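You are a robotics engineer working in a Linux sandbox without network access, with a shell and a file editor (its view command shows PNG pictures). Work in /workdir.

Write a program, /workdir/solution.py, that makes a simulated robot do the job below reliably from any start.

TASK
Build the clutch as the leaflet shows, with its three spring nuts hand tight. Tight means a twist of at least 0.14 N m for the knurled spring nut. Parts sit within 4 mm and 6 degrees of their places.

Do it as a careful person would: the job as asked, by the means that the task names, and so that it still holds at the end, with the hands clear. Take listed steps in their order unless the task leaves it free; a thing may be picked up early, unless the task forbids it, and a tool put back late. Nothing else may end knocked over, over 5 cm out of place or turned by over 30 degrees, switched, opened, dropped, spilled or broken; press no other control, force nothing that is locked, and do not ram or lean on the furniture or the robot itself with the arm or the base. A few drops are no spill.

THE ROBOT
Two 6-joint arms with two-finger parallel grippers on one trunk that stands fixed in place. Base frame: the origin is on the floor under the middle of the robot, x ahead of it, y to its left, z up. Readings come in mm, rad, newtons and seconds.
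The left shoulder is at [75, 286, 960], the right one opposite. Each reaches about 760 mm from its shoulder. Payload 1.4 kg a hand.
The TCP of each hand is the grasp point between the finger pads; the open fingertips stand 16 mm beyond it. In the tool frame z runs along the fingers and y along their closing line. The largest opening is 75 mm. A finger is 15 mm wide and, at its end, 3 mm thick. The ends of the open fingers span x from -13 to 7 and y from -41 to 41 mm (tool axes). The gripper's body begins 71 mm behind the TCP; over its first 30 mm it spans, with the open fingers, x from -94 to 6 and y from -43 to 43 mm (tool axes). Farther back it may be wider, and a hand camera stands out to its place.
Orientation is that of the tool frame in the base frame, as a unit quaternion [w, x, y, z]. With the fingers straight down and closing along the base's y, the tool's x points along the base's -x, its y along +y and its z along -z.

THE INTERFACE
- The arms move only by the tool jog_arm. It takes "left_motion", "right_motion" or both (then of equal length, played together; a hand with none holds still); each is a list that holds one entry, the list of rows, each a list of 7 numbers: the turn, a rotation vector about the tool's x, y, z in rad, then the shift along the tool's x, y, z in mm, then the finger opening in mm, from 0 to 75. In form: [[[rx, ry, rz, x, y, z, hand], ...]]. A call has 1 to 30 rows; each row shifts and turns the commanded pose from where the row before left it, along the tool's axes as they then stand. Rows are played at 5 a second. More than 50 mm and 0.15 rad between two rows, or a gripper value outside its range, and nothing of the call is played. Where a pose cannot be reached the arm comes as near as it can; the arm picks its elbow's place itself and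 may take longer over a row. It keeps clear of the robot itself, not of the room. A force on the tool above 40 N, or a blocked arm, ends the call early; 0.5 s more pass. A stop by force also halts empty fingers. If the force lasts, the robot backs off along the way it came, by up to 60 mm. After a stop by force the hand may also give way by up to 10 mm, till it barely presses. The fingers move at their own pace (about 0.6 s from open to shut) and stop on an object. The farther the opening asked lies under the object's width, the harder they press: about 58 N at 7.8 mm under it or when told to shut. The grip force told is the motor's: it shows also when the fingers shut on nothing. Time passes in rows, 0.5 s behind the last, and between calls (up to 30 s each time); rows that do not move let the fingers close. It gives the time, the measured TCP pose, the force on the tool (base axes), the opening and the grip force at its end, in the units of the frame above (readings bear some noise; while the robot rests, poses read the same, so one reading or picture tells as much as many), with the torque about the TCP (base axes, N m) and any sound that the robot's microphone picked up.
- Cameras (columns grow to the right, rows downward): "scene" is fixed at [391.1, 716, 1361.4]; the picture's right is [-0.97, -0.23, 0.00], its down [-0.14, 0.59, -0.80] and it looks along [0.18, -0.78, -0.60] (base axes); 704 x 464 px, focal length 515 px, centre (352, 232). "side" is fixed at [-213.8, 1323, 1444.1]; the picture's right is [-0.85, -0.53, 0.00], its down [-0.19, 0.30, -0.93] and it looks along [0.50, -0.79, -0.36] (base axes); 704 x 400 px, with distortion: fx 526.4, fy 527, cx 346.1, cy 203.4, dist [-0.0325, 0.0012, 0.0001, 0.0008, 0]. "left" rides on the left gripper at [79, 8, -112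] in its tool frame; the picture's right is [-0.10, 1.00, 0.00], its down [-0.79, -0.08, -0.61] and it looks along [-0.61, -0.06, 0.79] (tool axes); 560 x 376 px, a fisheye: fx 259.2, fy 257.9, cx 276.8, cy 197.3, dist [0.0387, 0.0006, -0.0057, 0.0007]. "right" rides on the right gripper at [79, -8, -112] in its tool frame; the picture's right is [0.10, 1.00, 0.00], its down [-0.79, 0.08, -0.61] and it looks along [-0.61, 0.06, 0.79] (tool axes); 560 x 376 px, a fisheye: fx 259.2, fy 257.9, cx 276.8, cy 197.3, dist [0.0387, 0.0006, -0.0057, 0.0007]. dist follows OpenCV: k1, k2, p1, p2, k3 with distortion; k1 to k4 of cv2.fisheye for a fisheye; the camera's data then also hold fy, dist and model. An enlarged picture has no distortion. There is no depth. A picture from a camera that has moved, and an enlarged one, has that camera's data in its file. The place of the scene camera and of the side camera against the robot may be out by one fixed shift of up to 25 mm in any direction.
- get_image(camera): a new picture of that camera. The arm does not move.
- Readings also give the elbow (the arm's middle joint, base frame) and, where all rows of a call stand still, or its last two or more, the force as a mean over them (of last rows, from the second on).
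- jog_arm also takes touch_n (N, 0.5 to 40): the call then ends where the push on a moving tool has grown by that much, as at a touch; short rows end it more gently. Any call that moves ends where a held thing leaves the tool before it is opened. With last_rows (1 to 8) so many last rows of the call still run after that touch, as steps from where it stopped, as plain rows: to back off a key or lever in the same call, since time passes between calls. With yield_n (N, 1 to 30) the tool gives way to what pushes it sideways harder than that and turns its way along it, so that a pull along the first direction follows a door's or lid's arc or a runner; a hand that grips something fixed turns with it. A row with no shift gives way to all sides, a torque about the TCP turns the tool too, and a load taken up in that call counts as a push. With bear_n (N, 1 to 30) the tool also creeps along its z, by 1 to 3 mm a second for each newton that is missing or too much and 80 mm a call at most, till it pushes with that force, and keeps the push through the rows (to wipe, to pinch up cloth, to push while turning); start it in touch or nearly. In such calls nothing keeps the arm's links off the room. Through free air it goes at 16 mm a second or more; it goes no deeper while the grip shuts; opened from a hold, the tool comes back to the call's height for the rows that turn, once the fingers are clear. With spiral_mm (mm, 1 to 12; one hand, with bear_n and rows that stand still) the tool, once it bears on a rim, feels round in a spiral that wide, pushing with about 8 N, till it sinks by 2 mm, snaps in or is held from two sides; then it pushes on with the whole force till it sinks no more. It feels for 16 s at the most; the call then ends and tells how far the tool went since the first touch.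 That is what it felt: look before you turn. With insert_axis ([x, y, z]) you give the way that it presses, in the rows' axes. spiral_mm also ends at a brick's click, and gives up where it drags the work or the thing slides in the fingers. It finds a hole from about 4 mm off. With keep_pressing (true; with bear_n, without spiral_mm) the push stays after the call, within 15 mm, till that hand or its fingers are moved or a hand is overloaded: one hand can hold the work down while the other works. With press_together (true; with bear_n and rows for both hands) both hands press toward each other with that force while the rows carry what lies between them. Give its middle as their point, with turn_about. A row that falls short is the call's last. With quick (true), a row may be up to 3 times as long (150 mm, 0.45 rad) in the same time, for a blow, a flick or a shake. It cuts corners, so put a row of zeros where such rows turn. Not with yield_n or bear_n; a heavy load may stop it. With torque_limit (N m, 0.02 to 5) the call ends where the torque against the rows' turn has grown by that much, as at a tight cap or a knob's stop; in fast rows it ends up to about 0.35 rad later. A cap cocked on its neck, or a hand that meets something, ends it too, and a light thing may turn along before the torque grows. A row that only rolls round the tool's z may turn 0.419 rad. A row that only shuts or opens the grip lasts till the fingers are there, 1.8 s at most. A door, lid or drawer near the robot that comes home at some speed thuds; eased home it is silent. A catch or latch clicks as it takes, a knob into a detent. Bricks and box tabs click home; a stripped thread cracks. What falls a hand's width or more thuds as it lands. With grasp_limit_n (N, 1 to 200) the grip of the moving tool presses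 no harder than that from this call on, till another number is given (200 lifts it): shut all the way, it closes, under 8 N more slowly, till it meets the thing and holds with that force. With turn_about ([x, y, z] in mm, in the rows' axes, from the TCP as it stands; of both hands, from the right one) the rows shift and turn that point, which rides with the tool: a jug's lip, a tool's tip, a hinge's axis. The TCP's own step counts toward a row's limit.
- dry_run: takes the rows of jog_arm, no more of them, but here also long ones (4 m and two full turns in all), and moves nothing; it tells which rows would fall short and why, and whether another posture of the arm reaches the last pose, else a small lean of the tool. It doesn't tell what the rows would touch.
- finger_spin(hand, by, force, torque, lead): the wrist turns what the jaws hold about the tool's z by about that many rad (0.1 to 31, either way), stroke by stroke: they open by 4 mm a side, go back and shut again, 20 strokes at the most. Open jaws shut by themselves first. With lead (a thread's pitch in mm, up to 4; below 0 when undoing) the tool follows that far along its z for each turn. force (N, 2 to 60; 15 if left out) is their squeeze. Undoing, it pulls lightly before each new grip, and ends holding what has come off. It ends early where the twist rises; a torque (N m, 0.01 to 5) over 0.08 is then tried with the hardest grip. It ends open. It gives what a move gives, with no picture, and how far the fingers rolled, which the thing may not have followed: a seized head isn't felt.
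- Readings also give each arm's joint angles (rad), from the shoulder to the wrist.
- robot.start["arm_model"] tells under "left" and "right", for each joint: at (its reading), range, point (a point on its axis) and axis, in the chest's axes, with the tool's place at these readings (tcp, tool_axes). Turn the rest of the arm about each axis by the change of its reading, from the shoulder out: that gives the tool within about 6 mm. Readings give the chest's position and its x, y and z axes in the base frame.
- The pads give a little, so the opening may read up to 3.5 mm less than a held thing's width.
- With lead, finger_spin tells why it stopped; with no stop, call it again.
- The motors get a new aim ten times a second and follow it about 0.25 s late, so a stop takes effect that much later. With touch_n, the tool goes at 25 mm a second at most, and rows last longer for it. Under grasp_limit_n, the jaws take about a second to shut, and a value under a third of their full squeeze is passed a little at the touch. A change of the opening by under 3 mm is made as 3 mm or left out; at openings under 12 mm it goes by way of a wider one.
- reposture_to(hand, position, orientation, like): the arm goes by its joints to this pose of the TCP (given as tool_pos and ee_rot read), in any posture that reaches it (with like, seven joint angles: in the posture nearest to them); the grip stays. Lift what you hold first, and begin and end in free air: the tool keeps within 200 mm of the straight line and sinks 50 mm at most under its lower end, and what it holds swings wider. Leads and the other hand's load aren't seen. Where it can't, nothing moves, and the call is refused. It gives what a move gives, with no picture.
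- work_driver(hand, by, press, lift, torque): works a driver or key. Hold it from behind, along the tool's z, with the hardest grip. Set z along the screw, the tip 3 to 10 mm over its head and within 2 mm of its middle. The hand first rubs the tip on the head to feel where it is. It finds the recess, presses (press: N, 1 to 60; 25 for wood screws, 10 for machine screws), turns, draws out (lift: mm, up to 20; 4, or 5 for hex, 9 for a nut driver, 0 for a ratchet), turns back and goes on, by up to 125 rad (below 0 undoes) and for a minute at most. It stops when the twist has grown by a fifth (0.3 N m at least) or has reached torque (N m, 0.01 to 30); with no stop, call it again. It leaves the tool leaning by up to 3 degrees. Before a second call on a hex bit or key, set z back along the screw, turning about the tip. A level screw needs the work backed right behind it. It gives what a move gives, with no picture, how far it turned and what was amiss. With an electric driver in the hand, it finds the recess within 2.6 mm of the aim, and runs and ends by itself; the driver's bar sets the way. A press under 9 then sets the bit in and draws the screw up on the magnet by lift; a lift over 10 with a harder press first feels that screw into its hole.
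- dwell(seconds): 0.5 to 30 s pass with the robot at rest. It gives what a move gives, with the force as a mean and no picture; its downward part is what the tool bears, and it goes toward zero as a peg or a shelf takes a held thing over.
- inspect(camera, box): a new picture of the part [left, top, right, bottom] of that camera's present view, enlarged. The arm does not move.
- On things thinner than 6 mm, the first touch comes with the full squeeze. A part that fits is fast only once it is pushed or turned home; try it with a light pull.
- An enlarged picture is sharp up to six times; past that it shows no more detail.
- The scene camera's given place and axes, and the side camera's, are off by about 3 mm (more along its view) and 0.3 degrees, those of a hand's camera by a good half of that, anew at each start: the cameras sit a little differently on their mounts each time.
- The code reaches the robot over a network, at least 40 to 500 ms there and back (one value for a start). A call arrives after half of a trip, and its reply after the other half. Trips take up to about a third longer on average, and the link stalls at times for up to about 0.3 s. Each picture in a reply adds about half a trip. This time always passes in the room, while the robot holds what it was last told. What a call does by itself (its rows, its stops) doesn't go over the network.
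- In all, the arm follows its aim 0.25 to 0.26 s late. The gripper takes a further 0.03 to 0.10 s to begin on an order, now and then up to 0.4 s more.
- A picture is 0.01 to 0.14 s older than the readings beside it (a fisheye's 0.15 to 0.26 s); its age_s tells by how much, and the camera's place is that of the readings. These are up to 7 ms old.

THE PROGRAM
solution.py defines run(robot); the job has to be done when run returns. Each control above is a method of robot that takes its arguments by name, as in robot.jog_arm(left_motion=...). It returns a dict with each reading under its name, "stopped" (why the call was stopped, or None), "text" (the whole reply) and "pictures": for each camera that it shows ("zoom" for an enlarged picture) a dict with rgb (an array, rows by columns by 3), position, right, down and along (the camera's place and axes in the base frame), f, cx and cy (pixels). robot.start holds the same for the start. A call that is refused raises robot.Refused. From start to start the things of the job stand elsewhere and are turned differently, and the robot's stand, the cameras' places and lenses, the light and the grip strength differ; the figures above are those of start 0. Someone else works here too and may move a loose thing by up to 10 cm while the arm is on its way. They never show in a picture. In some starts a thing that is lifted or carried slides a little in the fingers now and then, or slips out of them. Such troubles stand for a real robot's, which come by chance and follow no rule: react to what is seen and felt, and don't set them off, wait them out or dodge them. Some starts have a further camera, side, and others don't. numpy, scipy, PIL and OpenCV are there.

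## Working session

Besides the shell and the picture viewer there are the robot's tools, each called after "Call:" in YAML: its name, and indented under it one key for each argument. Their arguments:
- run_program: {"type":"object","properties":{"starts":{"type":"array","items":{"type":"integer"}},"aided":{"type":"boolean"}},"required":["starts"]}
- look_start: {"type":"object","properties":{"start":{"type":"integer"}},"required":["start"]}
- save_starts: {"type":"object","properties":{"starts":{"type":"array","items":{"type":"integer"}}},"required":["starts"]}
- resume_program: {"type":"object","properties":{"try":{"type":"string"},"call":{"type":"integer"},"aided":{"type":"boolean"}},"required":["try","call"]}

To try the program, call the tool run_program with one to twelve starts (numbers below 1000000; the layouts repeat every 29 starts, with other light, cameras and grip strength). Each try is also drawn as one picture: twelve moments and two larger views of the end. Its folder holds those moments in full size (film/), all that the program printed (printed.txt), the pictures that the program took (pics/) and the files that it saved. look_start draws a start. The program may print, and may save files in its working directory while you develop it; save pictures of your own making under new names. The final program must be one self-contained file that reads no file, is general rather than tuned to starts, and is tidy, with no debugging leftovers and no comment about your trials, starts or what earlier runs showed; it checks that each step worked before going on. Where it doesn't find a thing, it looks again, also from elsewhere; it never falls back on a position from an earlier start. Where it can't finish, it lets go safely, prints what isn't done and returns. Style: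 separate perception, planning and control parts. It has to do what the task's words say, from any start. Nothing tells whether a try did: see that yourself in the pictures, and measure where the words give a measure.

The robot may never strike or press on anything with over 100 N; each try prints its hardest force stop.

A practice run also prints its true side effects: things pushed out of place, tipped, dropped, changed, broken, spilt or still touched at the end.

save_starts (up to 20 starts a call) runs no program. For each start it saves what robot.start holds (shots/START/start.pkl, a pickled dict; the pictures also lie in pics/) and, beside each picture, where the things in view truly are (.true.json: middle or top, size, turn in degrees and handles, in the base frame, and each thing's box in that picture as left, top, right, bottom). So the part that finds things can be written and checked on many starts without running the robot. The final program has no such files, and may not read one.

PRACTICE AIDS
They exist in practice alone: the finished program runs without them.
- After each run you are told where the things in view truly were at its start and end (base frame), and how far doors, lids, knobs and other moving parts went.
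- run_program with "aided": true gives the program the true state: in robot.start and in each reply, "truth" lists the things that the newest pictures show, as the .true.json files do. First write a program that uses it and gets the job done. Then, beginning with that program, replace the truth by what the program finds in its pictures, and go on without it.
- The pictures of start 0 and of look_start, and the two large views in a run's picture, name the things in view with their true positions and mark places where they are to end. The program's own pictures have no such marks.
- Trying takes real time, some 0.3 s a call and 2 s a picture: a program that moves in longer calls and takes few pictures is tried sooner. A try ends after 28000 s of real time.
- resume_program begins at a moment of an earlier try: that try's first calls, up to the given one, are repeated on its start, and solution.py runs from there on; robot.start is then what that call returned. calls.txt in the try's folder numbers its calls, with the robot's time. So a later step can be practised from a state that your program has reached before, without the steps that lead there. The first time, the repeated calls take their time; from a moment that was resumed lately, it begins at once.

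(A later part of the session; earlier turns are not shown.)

```bash
cd /workdir && cat S T; W=170 ./S runs/026_start116 0 4 | cut -c1-200 | head -150
```

```text
#!/bin/bash
# short log: S run_dir [from_checkpoint [to_checkpoint]]
awk -v a="${2:--1}" -v b="${3:-99}" 'BEGIN{on=(a<0)} /CHECKPOINT/{on=($4>=a && $4<b)} on' $1/log.txt | grep -v 'travel\|tray q\|basket q\|settle\|identify\|mount\|discover' | cut -c1-${W:-170}
#!/usr/bin/env python3
"""trouble summary of runs: T 026 [start...]"""
import sys,glob,re,itertools
for d in sorted(glob.glob(f'/workdir/runs/{sys.argv[1]}_*')):
    if sys.argv[2:] and d.split('start')[-1] not in sys.argv[2:]:continue
    L=open(d+'/log.txt').read().split('\n');cp='-';ev=[]
    for l in L:
        w=l.split()
        if 'CHECKPOINT' in l:cp=w[-1]
        m=re.search(r'(TROUBLE|GAVE UP|CRASH|BLOCKED|TIGHT False|resume refused)(.*)|(SURVEYED missing \[.+\])|(^\w+Error.*)',l)
        if m:
            t=(m.group(3) or m.group(4) or (m.group(1) if m.group(1) in('BLOCKED','CRASH','TIGHT False') else m.group(2).strip()))
            for a in('the ','knurled spring ','clutch ','spring c',' plate'):t=t.replace(a,'c' if a=='spring c' else '')
            ev.append((cp,t[:60],w[0]))
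        if 'MOVE' in l and 'rest False' not in l:ev.append((cp,'setdown',w[0]))
    out=[f"[{k[0]}]{g[0][2]}s {k[1]}"+(f' x{len(g)}' if len(g)>1 else '') for k,g in((k,list(g)) for k,g in itertools.groupby(ev,lambda e:e[:2]))]
    print(d.split('/')[-1],'cp',cp,' '.join(L[-2].split()[:1]+L[-2].split()[3:]),'|','; '.join(out[:14]))
  90 c54 CHECKPOINT 0
  97 c57 #39 left plate q 0.85 347 innov [3.1 2.1 1.5] [ 0.1 -0.1  0.1] sur 2
  97 c57 MOVE friction plate [644.2 279.1 758. ] tilt 0.0 yaw 0.7 left cost 3.63 pitch 50 rest False
 104 c59 #40 left plate q 0.78 396 innov [ 0.3  0.7 -0.8] [ 0.1 -0.2  0.4] sur 1
 106 c61 #41 left plate q 0.75 376 innov [ 0.1 -1.3  0. ] [-0.1 -0.  -0.1] sur 2
 113 c66   lower -0.4,-0.2,-14.7/-2 -0.6,-0.6,-10.8/-0 -0.7,-0.6,-5.9/-0 0.3,0.5,0.1/-1 turn [ 0.2 -0.1 -0. ]
 113 c67 #42 left plate q 0.78 327 innov [-0.   0.8 -0.6] [-0.1 -0.2  0.1] sur 5
 115 c68   TRUTH before grip (array([-0.7, -1.9,  0.5]), 'tilt', 0, 'believed 0', 'z', [758.0, 761.0], 'yaw', -89.0)
 117 c69 grip 10.50 expected 13.50
 119 c71 #43 left plate q 0.75 302 innov [-4.6  3.4  0.5] [0.4 0.5 6.7] sur 21
 119 c71 in hand [ 3.2 -1.4 -4.4] [-5.2  0.4 -4.5]
 119 c71 placing [ 0. -0. 73.] tilt 0.0 yaw 135.0 pitch 50 cost 2.09
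 128 c74 !! jog_arm stopped in row 12 (left hand): the held thing left the tool; the commanded pose is now the measured one
 128 c74   gap 10.50 0.00
 130 c75 TROUBLE the friction plate slipped out of the left hand
 130 c75 search ['friction plate'] [612.  94. 740.]
 136 c84 search ['friction plate'] [641. 114. 740.]
 149 c89 search ['friction plate'] [471. 112. 740.]
 159 c97 search ['friction plate'] [597. -56. 740.]
 175 c102 search ['friction plate'] [639. 284. 740.]
 183 c108 search ['friction plate'] [469. 282. 740.]
 190 c114 search ['friction plate'] [457. -89. 740.]
 199 c115 !! jog_arm right hand out of reach, approached as far as the arm can: row 14 (row 14: the arm would meet the other arm; short by 4.0 mm and 0.07 rad)
 199 c115 resume refused reposture_to was refused: it found no way there; nothing moved
 200 c116 !! jog_arm right hand out of reach, approached as far as the arm can: row 1 (row 1: the arm would meet the other arm; short by 4.0 mm and 0.087 rad)
 200 c116 resume refused reposture_to was refused: it found no way there; nothing moved
 202 c117 !! jog_arm right hand out of reach, approached as far as the arm can: row 1 (row 1: the arm would meet the other arm; short by 4.0 mm and 0.087 rad)
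 202 c117 TROUBLE the right arm did not get to its goal
 202 c117 resume refused reposture_to was refused: it found no way there; nothing moved
 210 c125 #79 left plate q 0.80 396 innov [ 0.  -0.   1.2] [-0.1 -0.  -0. ] sur 3
 210 c125 MOVE friction plate [496.5 126.5 758. ] tilt 0.0 yaw 1.0 right cost 3.28 pitch 40 rest False
 229 c129 #80 right plate q 0.75 396 innov [-0.6 -1.5  1.7] [ 0.2 -0.1 -0. ] sur 2
 231 c131 #81 right plate q 0.75 377 innov [ 0.3 -0.1 -0.5] [-0.   0.1  0.1] sur 1
 237 c135   lower 0.1,-0.5,-16.7/0 0.5,-0.1,-12.0/0 1.5,1.1,-6.5/-0 0.4,0.9,-1.6/-0 0.2,-1.0,0.2/-0 turn [ 0.2  0.1 -0.2]
 237 c136 #82 right plate q 0.76 347 innov [ 0.1 -0.1  0. ] [ 0.  0. -0.] sur 0
 243 c141 TROUBLE the fingers did not get around the friction plate
 251 c147 #85 right plate q 0.80 376 innov [0.4 0.2 1.3] [ 0.  -0.1  0. ] sur 5
 251 c147 MOVE friction plate [ 661.2 -244.   758. ] tilt 0.0 yaw -0.2 right cost 4.07 pitch 45 rest False
 259 c149 #86 right plate q 0.78 396 innov [-0.6 -0.7  0. ] [ 0.1 -0.  -0.1] sur 0
 261 c151 #87 right plate q 0.77 371 innov [-0.  -0.5 -0.1] [0.  0.1 0.1] sur 1
 266 c155   lower 0.7,-0.3,-15.7/0 1.4,0.6,-9.3/-1 0.7,0.6,-3.9/-2 -0.1,-0.4,-1.0/-1 -0.3,0.1,0.6/-1 turn [-0.1 -0.1  0. ]
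 266 c156 #88 right plate q 0.78 335 innov [ 0.   0.7 -0.1] [0.1 0.  0.1] sur 1
 266 c156   TRUTH before grip (array([1.1, 1.7, 0.5]), 'tilt', 0, 'believed 0', 'z', [758.0, 761.0], 'yaw', -90.0)
 269 c157 grip 10.50 expected 13.50
 271 c159 #89 right plate q 0.68 315 innov [-3.8 -0.9  1.3] [ 0.1 -0.2 -3.4] sur 15
 271 c159 in hand [-1.5  2.2 -4.1] [ 2.8 -0.2  1.9]
 271 c159 placing [ 0. -0. 76.] tilt 0.0 yaw 45.0 pitch 45 cost 2.30
 282 c163 #91 right plate q 0.69 310 innov [-0.1 -0.3  0.2] [ 0.  -0.2 -0.3] sur 5
 282 c164 #93 left plate q 0.75 190 innov [-0.   0.3  1. ] [-0.7 -0.5 -4. ] SLIP 159 sur 3
 292 c170   lower 0.5,-0.1,-19.5/-6 -0.6,-0.2,-17.5/-1 1.2,0.7,-8.7/-3 -0.5,0.0,-3.8/-1 -1.1,0.3,0.3/-1 turn [ 0.1  0.2 -0.3]
 293 c172 #95 right plate q 0.72 296 innov [ 0.9 -1.8 -1.1] [ 0.  -0.1  0.1] sur 4
 293 c173 #97 left plate q 0.76 191 innov [ 0.2  0.2 -0.1] [-0.1  0.   0. ] sur 1
 293 c173   lined [-0.6  0.8  2.6] [-0.1  0.1 -0.3]
 297 c176 #99 right plate q 0.70 301 innov [ 0.  -0.1 -0.1] [ 0.   0.1 -0. ] sur 2
 297 c176   lined [-0.7  1.2  0.4] [-0.  -0.2  0.1]
 299 c178 #101 right plate q 0.70 303 innov [ 0.  -0.  -0.1] [ 0.   0.1 -0. ] sur 1
 299 c178   lined [-0.9  1.  -0.2] [-0.  -0.1  0.2]
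 302 c181 #103 right plate q 0.71 302 innov [-0.1 -0.1 -0. ] [ 0.1  0.  -0. ] sur 1
 302 c181   lined [0.1 0.3 1.7] [0.1 0.1 0.2]
 302 c181   lower 0.1,0.3,1.7/-6 turn [0.1 0.1 0.2]
 302 c182   TRUTH lowered (array([ 0.1, -0.7,  0.2]), 'tilt', 0, 'believed 0', 'z', [814.0, 818.0], 'yaw', -140.0)
 302 c183 #104 right plate q 0.74 299 innov [-0.2 -0.1  0. ] [ 0.1  0.  -0. ] sur 2
 302 c183 release [ 0.3 -0.1 74.3] tilt 0.1 yaw 44.8
 310 c189 seated ['#107', '#108'] 0.74(42,t0) 0.33(65,t1) 0.34(52,t13) 0.34(54,t13) 0.33(53,t11) 0.33(53,t13) 0.34(52,t14) 0.34(53,t14) [-1.2  0.2 41.9] tilt 0.3 yaw 44.9
 310 c190   TRUTH seated (array([-0. ,  1. ,  0.5]), 'tilt', 0, 'believed 0', 'z', [782.0, 785.0], 'yaw', -140.0)
 310 c190 CHECKPOINT 1
 316 c196 #113 left plate q 0.85 240 innov [-0.   0.1  0.9] [0.  0.  0.1] sur 2
 316 c196 MOVE steel plate [493.9 276.7 758. ] tilt 0.0 yaw 6.9 left cost 2.33 pitch 50 rest False
 326 c198 #114 left plate q 0.81 240 innov [ 1.6  1.3 -0.5] [ 0.1 -0.1  0.2] sur 1
 329 c200 #115 left plate q 0.78 234 innov [-0.1 -0.4 -0.3] [ 0.  0. -0.] sur 1
 334 c204   lower 0.2,0.6,-17.3/0 0.0,-0.0,-11.6/-1 -1.5,0.3,-7.3/0 -0.1,-0.1,-1.8/-1 0.8,0.2,-0.1/-0 turn [-0.  -0.3 -0. ]
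 334 c205 #116 left plate q 0.78 193 innov [ 0.1  0.4 -0. ] [-0. -0.  0.] sur 0
 336 c206   TRUTH before grip (array([-2.3, -2.6,  0. ]), 'tilt', 0, 'believed 0', 'z', [758.0, 760.0], 'yaw', -89.0)
 338 c207 grip 11.50 expected 13.00
 340 c209 #117 left plate q 0.75 185 innov [-0.7  1.  -0.3] [-0.1 -0.   1.1] sur 1
 340 c209 in hand [ 0.7 -1.1 -1.5] [-0.9 -0.  -1. ]
 340 c209 placing [ 0.  -0.  74.6] tilt 0.0 yaw 120.0 pitch 50 cost 2.02
 351 c213 #119 left plate q 0.69 187 innov [-0.3  0.1 -0.1] [0.  0.  0.3] sur 1
 351 c214 #121 right plate q 0.76 144 innov [ 0.1 -0.4 -0.2] [0.3 0.  1. ] sur 7
 360 c220   lower 0.4,0.9,-24.6/-0 0.4,0.3,-17.1/-1 -0.1,0.3,-10.2/-1 0.4,-0.3,-3.4/-1 1.0,-0.5,0.7/-1 turn [-0.3 -0.1 -0. ]
 364 c224 #123 left plate q 0.72 173 innov [-0.   0.  -0.1] [-0.1  0.  -0. ] sur 1
 364 c225 #125 right plate q 0.76 143 innov [ 0.1 -0.3 -0. ] [ 0.2 -0.   0.4] sur 4
 364 c225   lined [1.4 1.5 0.8] [ 0.  -0.4 -0.1]
 367 c227 #127 left plate q 0.74 177 innov [ 0.   0.  -0.1] [-0.   0.1 -0. ] sur 1
 367 c227   lined [-0.1 -0.2  1.7] [-0.1  0.2 -0.2]
 367 c227   lower -0.1,-0.2,1.7/-3 turn [-0.1  0.2 -0.2]
 367 c228   TRUTH lowered (array([-1.1, -0.2,  0. ]), 'tilt', 0, 'believed 0', 'z', [813.0, 815.0], 'yaw', -70.0)
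 367 c229 #128 left plate q 0.77 176 innov [-0.   0.  -0.1] [-0.1  0.  -0. ] sur 2
 367 c229 release [-0.2  0.1 72.9] tilt 0.3 yaw 120.2
 375 c235 seated ['#131', '#132'] 0.72(45,t0) 0.39(65,t2) 0.40(54,t14) 0.39(53,t14) 0.36(54,t12) 0.33(58,t8) 0.34(56,t11) 0.38(55,t11) [ 0.2  0.3 45.1] tilt 0.4 yaw 121.0
 375 c236   TRUTH seated (array([-0., -0.,  0.]), 'tilt', 0, 'believed 0', 'z', [785.0, 787.0], 'yaw', -70.0)
 375 c236 CHECKPOINT 2
 382 c243 #138 left plate q 0.80 396 innov [-0.   0.1  1.3] [-0.1 -0.  -0. ] sur 4
 382 c243 MOVE friction plate [496.2 126.7 758. ] tilt 0.0 yaw 1.0 right cost 3.01 pitch 40 rest False
 399 c246 #139 right plate q 0.76 396 innov [-0.7 -0.8  0.6] [ 0.1 -0.1  0.1] sur 1
 402 c248 #140 right plate q 0.75 377 innov [0.2 0.  0. ] [0.1 0.1 0. ] sur 0
 407 c252   lower -0.3,-0.0,-17.2/0 -0.2,0.1,-13.5/0 -0.1,0.4,-9.1/-0 -0.3,0.2,-4.4/-1 0.3,0.1,1.2/-2 turn [0.  0.1 0.2]
 407 c253 #141 right plate q 0.77 345 innov [-0.1  0.3 -0.1] [0.1 0.  0. ] sur 0
 409 c254   TRUTH before grip (array([ 0.2, -1. ,  0.5]), 'tilt', 0, 'believed 0', 'z', [758.0, 761.0], 'yaw', -89.0)
 411 c255 grip 10.50 expected 13.50
 414 c257 #142 right plate q 0.67 341 innov [-1.2 -2.7  0.8] [ 0.1  0.2 -5.4] sur 19
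 414 c257 in hand [ 3.9  1.  -3.3] [3.4 0.1 4.5]
 414 c257 placing [ 0.  -0.  73.2] tilt 0.0 yaw 45.0 pitch 40 cost 1.79
 424 c261 #144 right plate q 0.70 341 innov [ 0.2  0.3 -0. ] [ 0.   0.1 -0.9] sur 19
 424 c262 #146 left plate q 0.66 228 innov [ 1.4  0.4 -0.7] [-0.4 -0.4 -0.1] sur 18
 433 c268   lower 0.5,0.4,-25.9/-2 -0.8,0.1,-19.4/-1 -0.8,0.1,-12.3/-1 0.2,1.4,-3.1/-3 -0.3,-0.4,-3.6/0 -0.3,-0.0,0.6/-0 turn [-0.2  0.3  0.1]
 433 c269 #148 right plate q 0.70 326 innov [ 0.2  0.4 -0.2] [ 0.   0.1 -0.1] sur 8
 433 c270 #150 left plate q 0.75 256 innov [ 1.1  0.2 -0.2] [-0.  -0.  -0.5] sur 25
 433 c270   lined [-1.3  0.1 -0.2] [-0.2  0.3  0.6]
 437 c273 #152 right plate q 0.71 323 innov [ 0.2  0.3 -0.1] [ 0.   0.1 -0.1] sur 5
 437 c273   lined [0.1 0.6 1.1] [ 0.2 -0.2  0.2]
 437 c273   lower 0.1,0.6,1.1/-2 turn [ 0.2 -0.2  0.2]
 437 c274   TRUTH lowered (array([ 0. , -0.4,  0.5]), 'tilt', 0, 'believed 0', 'z', [811.0, 816.0], 'yaw', -141.0)
 437 c275 #153 right plate q 0.72 324 innov [ 0.1  0.1 -0. ] [ 0.1  0.1 -0.2] sur 8
 437 c275 release [ 0.6 -0.  72. ] tilt 0.3 yaw 44.7
 446 c281 seated ['#156', '#157'] 0.72(47,t0) 0.32(64,t1) 0.39(55,t12) 0.35(54,t11) 0.36(56,t8) 0.37(55,t8) 0.36(54,t11) 0.35(55,t9) [-0.6 -0.8 47. ] tilt 0.3 yaw 44.5
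 446 c282   TRUTH seated (array([-1. , -0. ,  0.5]), 'tilt', 0, 'believed 0', 'z', [787.0, 790.0], 'yaw', -140.0)
 446 c282 CHECKPOINT 3
 451 c290 #164 left plate q 0.68 229 innov [ 0.4 -0.1  0.3] [ 0.  -0.1  0.1] sur 1
 451 c290 MOVE steel plate [646.6 128.8 758. ] tilt 0.0 yaw 7.0 left cost 1.98 pitch 50 rest False
 466 c292 #165 left plate q 0.69 240 innov [ 0.4  1.4 -0.5] [-0.  -0.1  0.3] sur 1
 468 c294 #166 left plate q 0.70 225 innov [ 0.4  0.9 -0.1] [-0.1  0.   0.1] sur 1
 478 c302   lower -0.8,-0.0,-14.6/-3 -2.0,0.2,-12.8/0 -0.5,0.2,-7.5/0 0.3,-0.8,-1.8/-1 0.2,0.0,1.6/-2 turn [-0.  -0.1  0.1]
 478 c303 #167 left plate q 0.68 192 innov [-0.2 -0.5 -0.2] [-0.  0. -0.] sur 0
 485 c308   TRUTH before grip (array([-1.2, -2.4,  0.1]), 'tilt', 0, 'believed 0', 'z', [758.0, 760.0], 'yaw', -89.0)
 487 c309 grip 11.50 expected 13.00
 489 c311 #168 left plate q 0.67 186 innov [-1.1  0.9  0.3] [-0.1 -0.   1.6] sur 1
 489 c311 in hand [ 0.8 -1.1 -0.1] [-1.1 -0.2 -1.1]
 489 c311 placing [ 0.  -0.  73.6] tilt 0.0 yaw 132.0 pitch 50 cost 1.64
 498 c315 #170 left plate q 0.66 186 innov [-0.1 -0.1 -0. ] [-0.1  0.   0. ] sur 0
 498 c316 #172 right plate q 0.56 142 innov [ 0.3 -0.3 -0.3] [ 0.2 -0.   0.7] sur 4
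 510 c324   lower -0.9,-0.4,-25.4/1 -0.8,-1.0,-24.3/6 -0.8,-1.0,-24.3/7 turn [ 0.1  0.1 -0.3]
 520 c333 #174 left plate q 0.67 178 innov [-0.   0.2 -0.1] [-0.1  0.   0.1] sur 2
 520 c334 #176 right plate q 0.55 141 innov [-0.2  0.2  0.2] [0.1 0.  0.4] sur 4
 520 c334   lined [-8.8 -7.1 -8.4] [-0.  -0.1 -0.7]
 531 c343 #178 left plate q 0.68 175 innov [-0.1  0.  -0.3] [-0.1  0.1  0. ] sur 6
 531 c343   lined [-4.2 -7.7  2.3] [0.1 0.2 0. ]
 541 c352 #180 left plate q 0.68 173 innov [ 0.   0.  -0.3] [-0.1  0.1  0. ] sur 7
 541 c352   lined [-3.1 -8.3  1.1] [-0.  -0.  -0.1]
 551 c361 #182 left plate q 0.65 173 innov [-0.   0.  -0.3] [-0.1  0.1  0. ] sur 9
 551 c361   lined [-2.6 -8.7  0.3] [-0.  0.  0.]
 561 c370 #184 left plate q 0.68 173 innov [-0.   0.  -0.4] [-0.1  0.1  0. ] sur 10
 561 c370   lined [-2.3 -9.  -0.1] [-0.1 -0.1  0.1]
 561 c370   lower -2.3,-9.0,-0.1/-1 turn [-0.1 -0.1  0.1]
 561 c371   TRUTH lowered (array([-0.3, -1. ,  0.3]), 'tilt', 0, 'believed 0', 'z', [813.0, 816.0], 'yaw', -58.0)
 561 c372 #185 left plate q 0.68 173 innov [-0.   0.  -0.3] [-0.2  0.1  0. ] sur 9
 561 c372 release [-9.1  1.5 73.7] tilt 0.1 yaw 131.9
 570 c378 seated ['#188', '#189'] 0.33(49,t3) 0.55(68,t2) 0.40(58,t12) 0.42(59,t12) 0.42(59,t10) 0.39(58,t9) 0.45(61,t6) 0.40(59,t9) [ 0.8 -0.8 67.6] tilt 2.2 yaw 132.1
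 570 c379   TRUTH seated (array([-0., -0., -5.]), 'tilt', 0, 'believed 0', 'z', [785.0, 787.0], 'yaw', -70.0)
 574 c382 seated ['#192', '#193'] 0.31(49,t2) 0.56(67,t2) 0.40(57,t14) 0.44(58,t12) 0.40(59,t9) 0.38(59,t10) 0.45(61,t6) 0.43(59,t9) [ 0.9 -0.8 67.5] tilt 2.4 yaw 134.0
```

```bash
cd /workdir && ls runs/026_start116 runs/026_start116/film; grep -n "c7[0-5] \|c8[0-4] " runs/026_start116/log.txt | cut -c1-220 | head -40
```

```text
runs/026_start116:
calls.txt
cp
dbg
film
film.png
log.txt
pics
printed.txt
solution.py
views

runs/026_start116/film:
00_0s.png
01_48s.png
02_98s.png
03_208s.png
04_312s.png
05_448s.png
06_572s.png
07_646s.png
08_795s.png
09_1086s.png
10_1336s.png
11_1602s.png
75: 119 c71 #43 left plate q 0.75 302 innov [-4.6  3.4  0.5] [0.4 0.5 6.7] sur 21
76: 119 c71 in hand [ 3.2 -1.4 -4.4] [-5.2  0.4 -4.5]
77: 119 c71 placing [ 0. -0. 73.] tilt 0.0 yaw 135.0 pitch 50 cost 2.09
78: 123 c72 travel right lag [ 0.3  1.6 -0.4] [ 0.  -0.  -0.2] r 531
79: 128 c74 !! jog_arm stopped in row 12 (left hand): the held thing left the tool; the commanded pose is now the measured one
80: 128 c74   gap 10.50 0.00
81: 130 c75 TROUBLE the friction plate slipped out of the left hand
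82: 130 c75 search ['friction plate'] [612.  94. 740.]
86: 136 c80 #46 identify_plate 0.26 friction plate [589.4  35.6 758.9] tilt 5.0 yaw 32.7
87: 136 c81 #47 identify_small 0.10 clutch lifter [581.  189.7 750.8] tilt 38.9 yaw -46.6
88: 136 c82 #48 identify_small 0.00 None None
89: 136 c83 #49 identify_small 0.11 clutch lifter [625.5 174.2 753.1] tilt 67.1 yaw 82.1
90: 136 c84 #50 identify_small 0.00 None None
91: 136 c84 search ['friction plate'] [641. 114. 740.]
```

```bash
cd /workdir && cat src/e_world.py dev.py
```

```text
from d_arm import *
from dev import *  # DEV


# ======================================================================================
# PERCEPTION 2: what is where on the bench
# ======================================================================================
class Thing:
    def __init__(self, shape, pose):
        self.shape, self.pose = shape, pose
        self.failures, self.ribs = 0, 0.0

    @property
    def middle(self):
        return self.shape.middle(self.pose)


class World:
    """The fixtures (basket and trays), the loose parts and the parts built in so far."""

    def __init__(self, estimator):
        self.estimator = estimator
        self.fixtures, self.loose, self.built = [], [], []
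        self.followed = None

    @property
    def basket(self):
        return self.estimator.pose(BASKET.name)

    @property
    def part(self):
        return self.estimator.pose("part")

    def solids(self, but=None):
        """Shapes with their poses, all but one fixture or loose thing."""
        basket = self.basket
        return ([(shape, self.estimator.pose(shape.name)) for shape in self.fixtures if shape is not but]
                + [(shape, basket @ seat) for shape, seat in self.built]
                + [(thing.shape, self.part if thing is self.followed else thing.pose)
                   for thing in self.loose if thing is not but])

    def missing(self, shapes):
        """Those of some shapes of which not every piece is accounted for."""
        known = [thing.shape for thing in self.loose] + [shape for shape, _ in self.built]
        return [shape for shape in shapes if known.count(shape) < LEAFLET.count(shape)]

    def floor(self, points):
        """The height of the bench, tray, stand or clutch under points; rails, pegs and thin walls do not count."""
        heights = np.full(np.shape(points)[:-1], TABLE_Z)
        for shape, pose in self.solids()[:len(self.fixtures) + len(self.built)]:
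            local = apply(inv(pose), points)[..., :2]
            r = np.linalg.norm(local, axis=-1)
            tops = [((np.abs(local) < half[:2]).all(-1), middle[2] + half[2]) for middle, half in shape.boxes[:1]]
            tops += [((r0 <= r) & (r < r1), top) for _, r0, r1, _, top, _ in shape.solids if r1 - r0 > 10]
            for under, top in tops:
                heights = np.maximum(heights, under * (pose[2, 3] + top))
        return heights

    def bench(self):
        """The corners of the part of the bench top that the job has to itself."""
        trays = [self.estimator.pose(shape.name) for shape in self.fixtures if shape is not BASKET]
        return np.vstack([apply(pose, list(itertools.product((-190, 175), (-260, 260), [0]))) for pose in trays])

    def on_bench(self, point):
        corners = self.bench()[:, :2]
        return bool(((corners.min(0) < point[:2]) & (point[:2] < corners.max(0))).all())

    def on_clutch(self, thing):
        return norm((thing.middle - self.basket[:3, 3])[:2]) < 62.0 + thing.shape.radius / 2

    def rests(self, but=None):
        """The places on the trays' rails that no part takes up."""
        parts = [(shape, pose) for shape, pose in self.solids(but) if shape not in self.fixtures]
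        rests = [p for tray in self.fixtures if tray is not BASKET for p in apply(self.estimator.pose(tray.name), tray.rests)]
        return [p for p in rests if all(norm((p - shape.middle(pose))[:2]) > 66 + shape.radius for shape, pose in parts)]

    def rest_height(self, thing):
        """The height of the floor or rails on which a thing stands level, or None if it lies or leans."""
        floor, most = float(self.floor(thing.middle)), 2.5 if thing.shape in PLATES else 8.0
        for height in (floor, TRAY_Z + 9.0)[:1 + (thing.shape in PLATES)]:
            if tilt_of(thing.pose) < rad(most) and abs(thing.pose[2, 3] - height) < 3.0:
                return height
        return None

    def follow(self, thing):
        """Have the filter track a loose thing."""
        self.unfollow()
        height, spin = self.rest_height(thing), 3.0 if thing.shape.period else 0.1
        if height is None:
            covariance = spread(3.0, 0) + spread(0, [5, 5, spin], thing.pose[:3, :3])
        else:
            thing.pose = frame([*thing.pose[:2, 3], height], rot_z(yaw_of(thing.pose)))
            covariance = spread([3, 3, 0.25], [0.2, 0.2, spin])
        self.estimator.track("part", thing.pose, covariance)
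        self.followed = thing

    def unfollow(self):
        if self.followed:
            self.followed.pose = self.part
        self.followed = self.estimator.holder = None

    def forget(self, thing):
        if thing is self.followed:
            self.unfollow()
        self.loose = [other for other in self.loose if other is not thing]

    def assume_hanging(self):
        """Take the held plate to hang by its faces from the fingertips."""
        holder = self.estimator.holder
        below = PAD + 50.0 * unit((-UP @ holder.pose[:3, :3]) * [1, 0, 1])
        self.estimator.track("part", frame(below, rot([np.pi / 2, 0, 0])), spread([8, 1, 8], [2, 10, 2]))
        self.estimator.holder = holder

    def slip(self, shift, turn_deg):
        """The covariance of the followed part's own pose after a slip in the fingers, or a knock."""
        pose = self.estimator.local("part")
        pivot = PAD if self.estimator.holder else self.followed.shape.middle(pose)
        carry = lever(pose[:3, 3] - pivot)
        return carry @ spread(shift, turn_deg) @ carry.T

    def sight(self, view, thing, least=0.45):
        """Fit a fixture or the followed thing where it is expected in a view, and learn from that.

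        Tell whether it is there, or None if too little of it would show."""
        if view is None:
            return None
        estimator = self.estimator
        name, shape = ("part", thing.shape) if thing is self.followed else (thing.name, thing)
        view.pose, expected, solids = estimator.camera(view), estimator.pose(name), self.solids(but=thing)
        doubt, guesses = estimator.doubt(view, name) + spread(0.3, 0.1 if shape.radius > 30 else 0.5), [expected]
        if shape is SPRING:
            doubt += spread(0, [0, 0, 90], expected[:3, :3])
            guesses += [expected @ frame(R=rot_z(a)) for a in rad([120, -120])]
        fit = locate(view, shape, expected, doubt, solids, guesses, good=0.62)
        if name == "part" and fit.quality < 0.62 and view.camera in estimator.errors:
            slip, holder = self.slip([2.5, 1.0, 2.5], [3, 8, 3]) if estimator.holder else self.slip(3.0, 4.0), estimator.holder
            axes = np.kron(np.eye(2), holder.pose[:3, :3] if holder else np.eye(3))
            wider = locate(view, shape, expected, doubt + axes @ slip @ axes.T, solids, guesses, good=0.62)
            fit = wider if wider.quality > fit.quality + 0.08 else fit
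        seen = fit.quality > least and fit.count > 30
        note = (snap(f"{view.camera}_{shape.name}", view, [(shape, fit.pose)], blockers=solids), view.camera, shape.name.split()[-1], "q", fit.quality, fit.count, "innov", fmt(offset(shape.untwisted(fit.pose, expected), expected)))  # DEV
        if name == "part": keep(f"{note[0][1:]}_{view.camera}", view, shape=shape.name, pose=fit.pose, expected=expected, doubt=doubt, q=fit.quality, held=estimator.holder and estimator.holder.pose, solids=[(s.name, p) for s, p in solids])  # DEV
        if seen and shape is NUT and not estimator.holder:
            thing.ribs += ribs_offset(view, fit.pose)
            note += ("ribs", ribs_offset(view, fit.pose), thing.ribs)  # DEV
        if seen and not estimator.see(view, name, shape, fit, gate=30.0 if name == "part" else np.inf):
            note += ("SLIP %.0f" % estimator.last_surprise,)  # DEV
            estimator.loosen(name, self.slip(2.5, 5.0))
            estimator.see(view, name, shape, fit)
        log(*note, "sur %.0f" % estimator.last_surprise if seen else "UNSEEN")  # DEV
        return seen or (None if len(view.outline(shape, expected, solids)[0]) < 45 else False)

    def recheck(self, view):
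        """Fit the loose things that a view shows anew, and forget those that are no longer there."""
        for thing in list(self.loose):
            if thing is not self.followed and view.shows(thing.shape.bounds(thing.pose), 0.9):
                fit = locate(view, thing.shape, thing.pose, spread([3, 3, 1.5], 2.0), self.solids(but=thing), good=0.6)
                if fit.quality > 0.45:
                    thing.pose = fit.pose
                elif fit.count > 40:
                    log("gone", thing.shape.name, fpose(thing.pose), fit.quality)  # DEV
                    self.forget(thing)

    def discover(self, view, shape, guesses, least):
        """Take up the best of some guesses at a fixture, if it fits well enough."""
        doubt = self.estimator.doubt(view, guesses[0]) + spread([8, 8, 0.1], [0.01, 0.01, 5])
        best = max((locate(view, shape, guess, doubt, self.solids(but=shape), good=0.5) for guess in guesses),
                   key=lambda fit: fit.quality)
        log(snap(f"{view.camera}_{shape.name}", view, [(shape, best.pose)]), "discover", view.camera, shape.name, "q", best.quality, best.count, fpose(best.pose))  # DEV
        if best.quality < least:
            return False
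        level = frame([*best.pose[:2, 3], TABLE_Z], rot_z(yaw_of(best.pose)))
        self.estimator.track(shape.name, level, spread([60, 60, 0.01], [0.001, 0.001, 10]))
        self.estimator.see(view, shape.name, shape, best)
        self.fixtures += [shape] * (shape not in self.fixtures)
        return True


def silhouette(view, points):
    """The convex outline of some points as a mask of the view."""
    mask = np.zeros(view.rgb.shape[:2], np.uint8)
    ahead = points[(points - view.eye) @ view.pose[:3, 2] > 5]
    if len(ahead) > 2:
        cv2.fillConvexPoly(mask, cv2.convexHull(np.clip(view.project(ahead), -9999, 9999).astype(np.int32)), 1)
    return mask > 0


def strength(departure):
    return np.linalg.norm(departure * np.float32([0.25, 1.3, 1.0]), axis=-1)


class Contrast:
    """Where an enlarged view departs from the bare bench and trays, leaving out what is known to stand there.

    Colours are brightness, redness and blueness on a logarithmic scale, with the bench's grey as zero."""

    WOOD = np.float32([0.0, 0.17, -0.285])

    def __init__(self, view, world):
        self.view, self.scale = view, view.scale_at(view.ground(view.size / 2, TRAY_Z))
        r, g, b = np.moveaxis(np.log(cv2.GaussianBlur(view.rgb.astype(np.float32), (0, 0), 1.2) + 6), -1, 0)
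        colour = self.colour = np.dstack([g, r - g, b - g])
        known, boards = np.zeros((2, *g.shape), bool)
        for shape, pose in view.blockers:
            known |= np.any([silhouette(view, apply(pose, piece)) for piece in shape.corners[:6]], 0)
        for shape, pose in world.solids():
            pieces = [silhouette(view, apply(pose, piece)) for piece in shape.pieces]
            if isinstance(shape, Tray):
                boards |= pieces.pop(0)
            known |= np.any(pieces, 0)
        known, bench = self.grown(known, 2.0), silhouette(view, world.bench())
        self.strength, most = np.full(g.shape, np.inf), 0
        for ground, hue in ((boards, self.WOOD), (bench & ~boards, 0.0)):
            bare = ~self.grown(~ground, 2.0) & ~known
            if bare.sum() > 500:
                typical = np.median(colour[bare], 0)
                if bare.sum() > most:
                    self.colour, most = colour - typical + hue, bare.sum()
                near = self.grown(ground, 3.0) & bench & ~known
                self.strength[near] = np.minimum(self.strength, strength(self.levelled(colour - typical, bare)))[near]
        self.strength[np.isinf(self.strength)] = 0.0

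    def grown(self, mask, mm):
        return cv2.distanceTransform((~mask).astype(np.uint8), cv2.DIST_L2, 3) <= mm * self.scale

    def levelled(self, departure, bare):
        """Colours less the slow changes of light and shade on the bare ground."""
        for width, limit in ((30.0, 0.25), (10.0, 0.12)):
            weight = (bare & (np.linalg.norm(departure[..., 1:], axis=2) < limit)).astype(np.float32)[..., None]
            small = cv2.resize(np.dstack([departure * weight, weight]), None, None, 0.2, 0.2, cv2.INTER_AREA)
            total = cv2.GaussianBlur(small, (0, 0), 0.2 * width * self.scale)
            departure = departure - cv2.resize(total[..., :3] / (total[..., 3:] + 0.01), tuple(self.view.size))
        return departure

    def kinds(self, mask):
        """The small parts that the colours in a mask allow; brass in a highlight is as pale as steel."""
        light, red, blue = self.colour[mask].T
        bluish, brassy = np.mean(blue - red > 0.18), np.mean(blue < np.minimum(-0.5, -2.0 * red))
        glaring, grey = np.mean((light > 0.15) & (red < 0.11)), np.mean((np.abs(red) < 0.12) & (blue > -0.18))
        brass = brassy > 0.15 or glaring > 0.4
        allowed = {SPRING: bluish > 0.15, CUP: brass, NUT: brass, LIFTER: grey > 0.35 and max(bluish, brassy) < 0.15}
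        return [shape for shape in allowed if allowed[shape]]

    def patches(self, least=0.11):
        """The spots and possible kinds of the patches that are wide enough to be parts, the most striking first."""
        found = []
        for threshold in (2.5 * least, least):
            count, labels = cv2.connectedComponents(self.grown(~self.grown(self.strength < threshold, 2.2), 2.2).view(np.uint8))
            for patch in (labels == i for i in range(1, count)):
                if patch.sum() > 50 * self.scale ** 2 and not any((patch & other).any() for other in found):
                    found.append(patch)
        found.sort(key=lambda patch: -np.median(self.strength[patch]))
        return [(self.view.ground(np.argwhere(patch).mean(0)[::-1] + 0.5, TRAY_Z + 8), self.kinds(patch))
                for patch in found]

    def support(self, shape, pose):
        """How well the colours bear out a small part: its outline stands out, and the strip around it does not."""
        inside = silhouette(self.view, apply(pose, shape.cloud))
        strip = self.grown(inside, 4.0) & ~self.grown(inside, 1.5)
        if not inside.any() or not strip.any() or shape not in self.kinds(inside):
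            return -1.0
        return float(np.mean(self.strength[inside] > 0.14) - np.mean(self.strength[strip] > 0.2))


def rested(world, view, pixel, shape, R):
    """The pose, turned by R, in which a shape rests on the floor with its middle at a pixel."""
    pose = frame(R=R)
    middle, bottom = shape.middle(pose), apply(pose, shape.cloud)[:, 2].min()
    heights = TABLE_Z + np.arange(70.0, -1.0, -1.0)
    floors = world.floor(view.ground(pixel, heights + middle[2] - bottom))
    floor = floors[np.argmax(floors >= heights)]
    return shifted(pose, view.ground(pixel, floor + middle[2] - bottom) - middle)


LYING = {CUP: 83.0, LIFTER: 73.0, SPRING: 90.0, NUT: 90.0}


def attitudes(shape, level):
    """How a small part may rest (standing, or else lying, leaning or upside down), with the doubt in degrees."""
    spins = [rot_z(a) for a in rad([0, 90, 180, 270])] if shape is SPRING else [np.eye(3)]
    if level:
        return [(spin, 2.0) for spin in spins]
    ways = [(LYING[shape], a) for a in range(0, 180 if shape in (SPRING, NUT) else 360, 15 if shape is SPRING else 20)]
    ways += [(22.0, a) for a in range(0, 360, 60)] + [(42.0, a) for a in range(0, 360, 45) if shape is not SPRING]
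    ways += [(180.0, 0)] * (shape in (CUP, LIFTER))
    return [(rot_z(rad(a)) @ rot([0, rad(tilt), 0]) @ spin, 10.0) for tilt, a in ways for spin in spins[::2]]


def identify_small(world, view, point, shapes):
    """The small part that best explains what shows at a point of a close view, with its score."""
    contrast = Contrast(view, world)
    pixel, solids, best = view.project(point), world.solids(), (0.0, None)
    for level in (True, False):
        starts = []
        for shape in shapes:
            for R, doubt in attitudes(shape, level):
                pose, match = slide(view, shape, rested(world, view, pixel, shape, R), 12.0, solids)
                starts.append((match, shape, rested(world, view, view.project(shape.middle(pose)), shape, R), doubt))
        for shape in shapes:
            for _, _, pose, doubt in sorted((s for s in starts if s[1] is shape), key=lambda s: -s[0])[:2 if level else 5]:
                spin = 90.0 if shape is SPRING else 0.1
                covariance = spread([4, 4, 1.2 + 0.15 * doubt], 0) + spread(0, [doubt, doubt, spin], pose[:3, :3])
                fit = refine([view], shape, pose, pose, covariance, solids, WIDE)
                if fit.quality > 0.4:
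                    fit = polish(view, shape, fit, pose, covariance, solids)
                score = fit.score + 0.3 * (contrast.support(shape, fit.pose) - 1) - 0.05 * (not level)
                if fit.count > 30 and score > best[0]:
                    best = score, Thing(shape, fit.pose)
        if best[0] > 0.64:
            break
    return best


def identify_plate(world, view, point, shapes):
    """The ring or plate that best explains what shows around a point of a close view, with its score."""
    best, solids = (0.0, None), world.solids()
    for shape in shapes:
        yaws = np.arange(0, shape.period, rad(4 if shape is STEEL else 7.5))
        guess = scan(view, shape, point, (12, 12), yaws, count=1)[0]
        guesses = [guess] + [turned(guess, UP * shape.period * k / 3) for k in (1, 2) if shape is STEEL]
        leaning = [turned(shifted(guess, -4 * UP), rad(9) * heading(a)) for a in np.arange(6) * np.pi / 3]
        fit = locate(view, shape, guess, spread([5, 5, 7], [7, 7, 5]), solids, guesses + leaning, good=0.6)
        score = fit.quality - 0.1 * (shape is STEEL)
        if fit.count > 100 and score > best[0] and world.on_bench(fit.pose[:3, 3]):
            best = score, Thing(shape, fit.pose)
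    return best
"""development helpers (not part of the solution)"""
import sys,pickle,json,time,os
sys.path.insert(0,'/workdir/src')
from d_arm import *
cv2.setNumThreads(1)
np.set_printoptions(precision=2,suppress=True,linewidth=200)
_log=None;CLOCK=[0.0];CALLS=[0]
def log(*a):
    global _log
    if os.getcwd()=='/workdir':
        if os.environ.get('V'):print(*[('%.2f'%x if isinstance(x,float) else x) for x in a])
        return
    if _log is None: _log=open('log.txt','w')
    print('%4d c%d'%(CLOCK[0],CALLS[0]),*[('%.2f'%x if isinstance(x,float) else x) for x in a],file=_log,flush=True)
def fmt(e): return '%s %s'%(np.round(e[:3],1),np.round(deg(e[3:]),1))
def fpose(T): return '%s tilt %.1f yaw %.1f'%(np.round(T[:3,3],1),deg(tilt_of(T)),deg(yaw_of(T)))
def draw(v,items,scale=1,blockers=(),gamma=.7):
    im=cv2.resize((255*(v.rgb[...,::-1]/255)**gamma).astype(np.uint8),None,fx=scale,fy=scale,interpolation=cv2.INTER_CUBIC)
    for k,(S,T) in enumerate(items):
        P,Tn=v.outline(S,T,list(blockers)+[x for j,x in enumerate(items) if j!=k])
        if not len(P):continue
        u,n=v.trace(P,Tn,T)
        for a,m in zip(u*scale-.5,n):
            t=np.array([m[1],-m[0]])*1.5;cv2.line(im,tuple(((a-t)*16).astype(int)),tuple(((a+t)*16).astype(int)),[(0,255,0),(255,0,255),(0,255,255),(255,255,0)][k%4],1,cv2.LINE_AA,4)
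    return im
_n=[0]
def snap(name,v,items=(),**k):
    if os.getcwd()=='/workdir':return 0
    _n[0]+=1;os.makedirs('dbg',exist_ok=True);cv2.imwrite(f'dbg/{_n[0]:03d}_{name.replace(" ","_")}.jpg',draw(v,items,**k));return '#%d'%_n[0]
SH={s.name:s for s in(BASKET,FRICTION,STEEL,PRESSURE,LIFTER,CUP,SPRING,NUT,PLATE_TRAY,PARTS_TRAY)}
def keep(name,v,**extra):
    os.makedirs('views',exist_ok=True);c=v.cache;v.cache={};b=v.blockers;v.blockers=[(s.gap,T) for s,T in b]
    rgb=v.rgb;v.rgb=cv2.imencode('.png',rgb)[1];pickle.dump((v,extra),open(f'views/{name}.pkl','wb'));v.cache=c;v.blockers=b;v.rgb=rgb
def load(path):
    v,e=pickle.load(open(path,'rb'));v.blockers=[(hand(round(g)),T) for g,T in v.blockers]
    if v.rgb.ndim<3:v.rgb=cv2.imdecode(v.rgb,1)
    return v,e
def truth_pose(t): return frame([*t['centre'][:2],t['foot_top_z'][0]],rot_z(rad(t['yaw'])))
_KNOWN={'clock','chest position','chest axes'}|{h+'_'+k for h in('left','right') for k in('tool_pos','ee_rot','wrist_force','wrist_torque','finger_gap','grasp_force','joint angles','elbow','mean force')}
def replied(tool,r):
    CALLS[0]+=1;CLOCK[0]=r.get('clock',CLOCK[0])
    if tool in('inspect','get_image'):return
    odd=[l for l in r['text'].split('\n') if l.split(':')[0] not in _KNOWN and 'joints allow' not in l and not l.startswith('truth')]
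    if odd: log('!!',tool,' | '.join(odd)[:400])
ROBOT=[None];TRUTH=[None];TB=[None]
def tell(what,world,thing,pose=None):
    """compare the believed pose of a thing with the truth (aided runs only), in the basket's frame"""
    r=ROBOT[0]
    if r is None or not r.start.get('truth'):return
    if TB[0] is None:TB[0]=truth_pose([t for t in r.start['truth'] if t['name']==BASKET.name][0])
    pose=pose if pose is not None else world.part if thing is world.followed else thing.pose
    mid=thing.shape.middle(pose)-world.basket[:3,3]+TB[0][:3,3]
    ts=[t for t in TRUTH[0] or [] if t['name']==thing.shape.name]
    if what!='before grip':CALLS[0]+=1;ts=[t for t in r.get_image(camera='scene')['truth'] if t['name']==thing.shape.name]
    t=min(ts,key=lambda t:norm(t['centre']-mid),default=None)
    log('  TRUTH',what,t and (np.round(t['centre']-mid,1),'tilt',t['tilt'],'believed %.0f'%deg(tilt_of(pose)),'z',t['foot_top_z'],'yaw',t['yaw']))
_rep=replied;LAST=[None]
def replied(tool,r):
    if r.get('truth'):TRUTH[0]=r['truth']
    if tool=='jog_arm':LAST[0]=r
    _rep(tool,r)

class _P(pickle.Pickler):
    def persistent_id(s,o):
        if o is ROBOT[0]:return('robot',)
        if isinstance(o,Shape) and o.name in SH:return('shape',o.name)
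        if isinstance(o,Hand):return('hand',o.gap)
class _U(pickle.Unpickler):
    def persistent_load(s,p): return ROBOT[0] if p[0]=='robot' else SH[p[1]] if p[0]=='shape' else hand(p[1])
def checkpoint(job,name):
    if os.getcwd()=='/workdir':return
    os.makedirs('cp',exist_ok=True)
    for v in [a.lens for a in job.rig.arms.values()]+list(job.rig.fixed.values()):v.cache={}
    _P(open(f'cp/{name}.pkl','wb')).dump((job,CALLS[0],CLOCK[0],TB[0]));log('CHECKPOINT',name)
def restore(path):
    job,CALLS[0],CLOCK[0],TB[0]=_U(open(path,'rb')).load();return job
```

View /workdir/runs/026_start116/film.png

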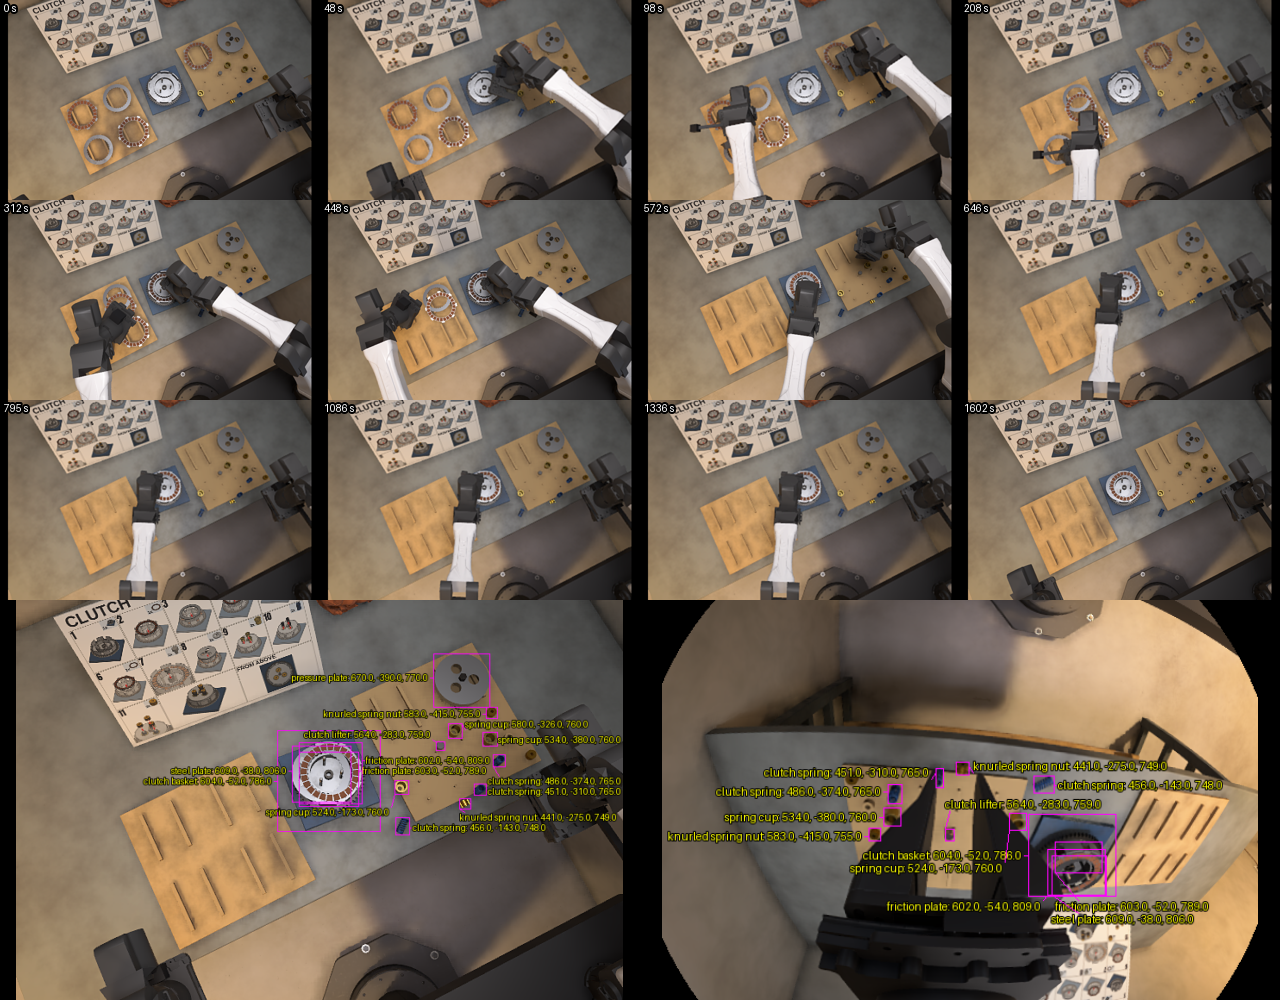

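```bash
cd /workdir && for s in 125 141; do echo == $s; W=200 ./S runs/026_start$s 0 1 | grep -v ' q 0\.\|lower\|lined' | head -24; done; echo; grep -c "SLIP" runs/026*/log.txt
```

```text
== 125
 133 c89 CHECKPOINT 0
 141 c92 MOVE friction plate [513.7 452.6 758. ] tilt 0.0 yaw 1.4 left cost 3.16 pitch 30 rest False
 161 c105   TRUTH before grip (array([1.8, 1.1, 0.5]), 'tilt', 0, 'believed 0', 'z', [758.0, 761.0], 'yaw', -89.0)
 163 c106 grip 11.40 expected 13.50
 165 c108 in hand [ 2.8  0.5 -2.6] [2.7 0.1 4.5]
 165 c108 placing [-0.  -0.  74.1] tilt 0.0 yaw -90.0 pitch 30 cost 2.01
 172 c110 !! jog_arm stopped in row 6 (left hand): the held thing left the tool; the commanded pose is now the measured one
 172 c110   gap 11.40 0.00
 173 c111 TROUBLE the friction plate slipped out of the left hand
 173 c111 search ['friction plate'] [464. 464. 740.]
 185 c118 MOVE friction plate [367.2 299.1 758. ] tilt 0.0 yaw 1.2 left cost 3.14 pitch 40 rest False
 204 c131   TRUTH before grip (array([0.8, 0.3, 0.5]), 'tilt', 0, 'believed 0', 'z', [758.0, 761.0], 'yaw', -89.0)
 206 c132 grip 11.00 expected 13.50
 208 c134 in hand [ 2.2 -1.  -3.6] [-4.  -0.1 -4.3]
 208 c134 placing [-0.  -0.  75.1] tilt 0.0 yaw 45.0 pitch 40 cost 2.15
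 227 c150 release [ 0.2  0.4 74. ] tilt 0.2 yaw 44.9
 236 c156 seated ['#89', '#90'] 0.70(42,t0) 0.31(64,t2) 0.34(53,t12) 0.31(53,t15) 0.34(53,t9) 0.34(52,t13) 0.36(52,t13) 0.34(54,t13) [ 0.4  0.4 41.8] tilt 0.4 yaw 45.1
 236 c157   TRUTH seated (array([ 1. , -0. ,  0.5]), 'tilt', 0, 'believed 0', 'z', [782.0, 785.0], 'yaw', -26.0)
== 141
 141 c81 CHECKPOINT 0
 147 c84 MOVE friction plate [666.6 289.6 758. ] tilt 0.0 yaw -0.0 left cost 4.37 pitch 55 rest False
 161 c94   TRUTH before grip (array([ 0.4, -2.1,  0.5]), 'tilt', 0, 'believed 0', 'z', [758.0, 761.0], 'yaw', -90.0)
 163 c95 grip 10.80 expected 13.50
 166 c96 !! jog_arm stopped in row 8 (left hand): the held thing left the tool; the commanded pose is now the measured one
 166 c96   gap 10.80 0.00
 167 c97 TROUBLE the friction plate slipped out of the left hand
 169 c98 search ['friction plate'] [616. 277. 740.]
 183 c108 MOVE friction plate [660.3 293.3 758. ] tilt 0.0 yaw 7.5 left cost 2.89 pitch 55 rest False
 199 c118   TRUTH before grip (array([ 0.3, -1.4,  0.5]), 'tilt', 0, 'believed 0', 'z', [758.0, 761.0], 'yaw', -82.0)
 201 c119 grip 11.00 expected 13.50
 204 c121 in hand [-1.8  0.9 -0.7] [-0.6 -0.4  0.6]
 204 c121 placing [-0.   0.  75.3] tilt 0.0 yaw -90.0 pitch 55 cost 2.48
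 229 c141 release [-0.6  0.2 74.4] tilt 0.3 yaw -89.6
 239 c147 seated ['#82', '#83'] 0.74(42,t0) 0.31(65,t2) 0.32(53,t12) 0.32(52,t13) 0.33(54,t13) 0.33(52,t15) 0.32(53,t12) 0.32(52,t12) [-0.   0.1 42. ] tilt 0.4 yaw -89.8
 239 c148   TRUTH seated (array([-0. , -0. ,  0.5]), 'tilt', 0, 'believed 0', 'z', [782.0, 785.0], 'yaw', -75.0)

runs/026_start116/log.txt:3
runs/026_start120/log.txt:1
runs/026_start121/log.txt:1
runs/026_start122/log.txt:1
runs/026_start125/log.txt:0
runs/026_start126/log.txt:2
runs/026_start127/log.txt:3
runs/026_start130/log.txt:14
runs/026_start133/log.txt:2
runs/026_start135/log.txt:4
runs/026_start140/log.txt:0
runs/026_start141/log.txt:3
```

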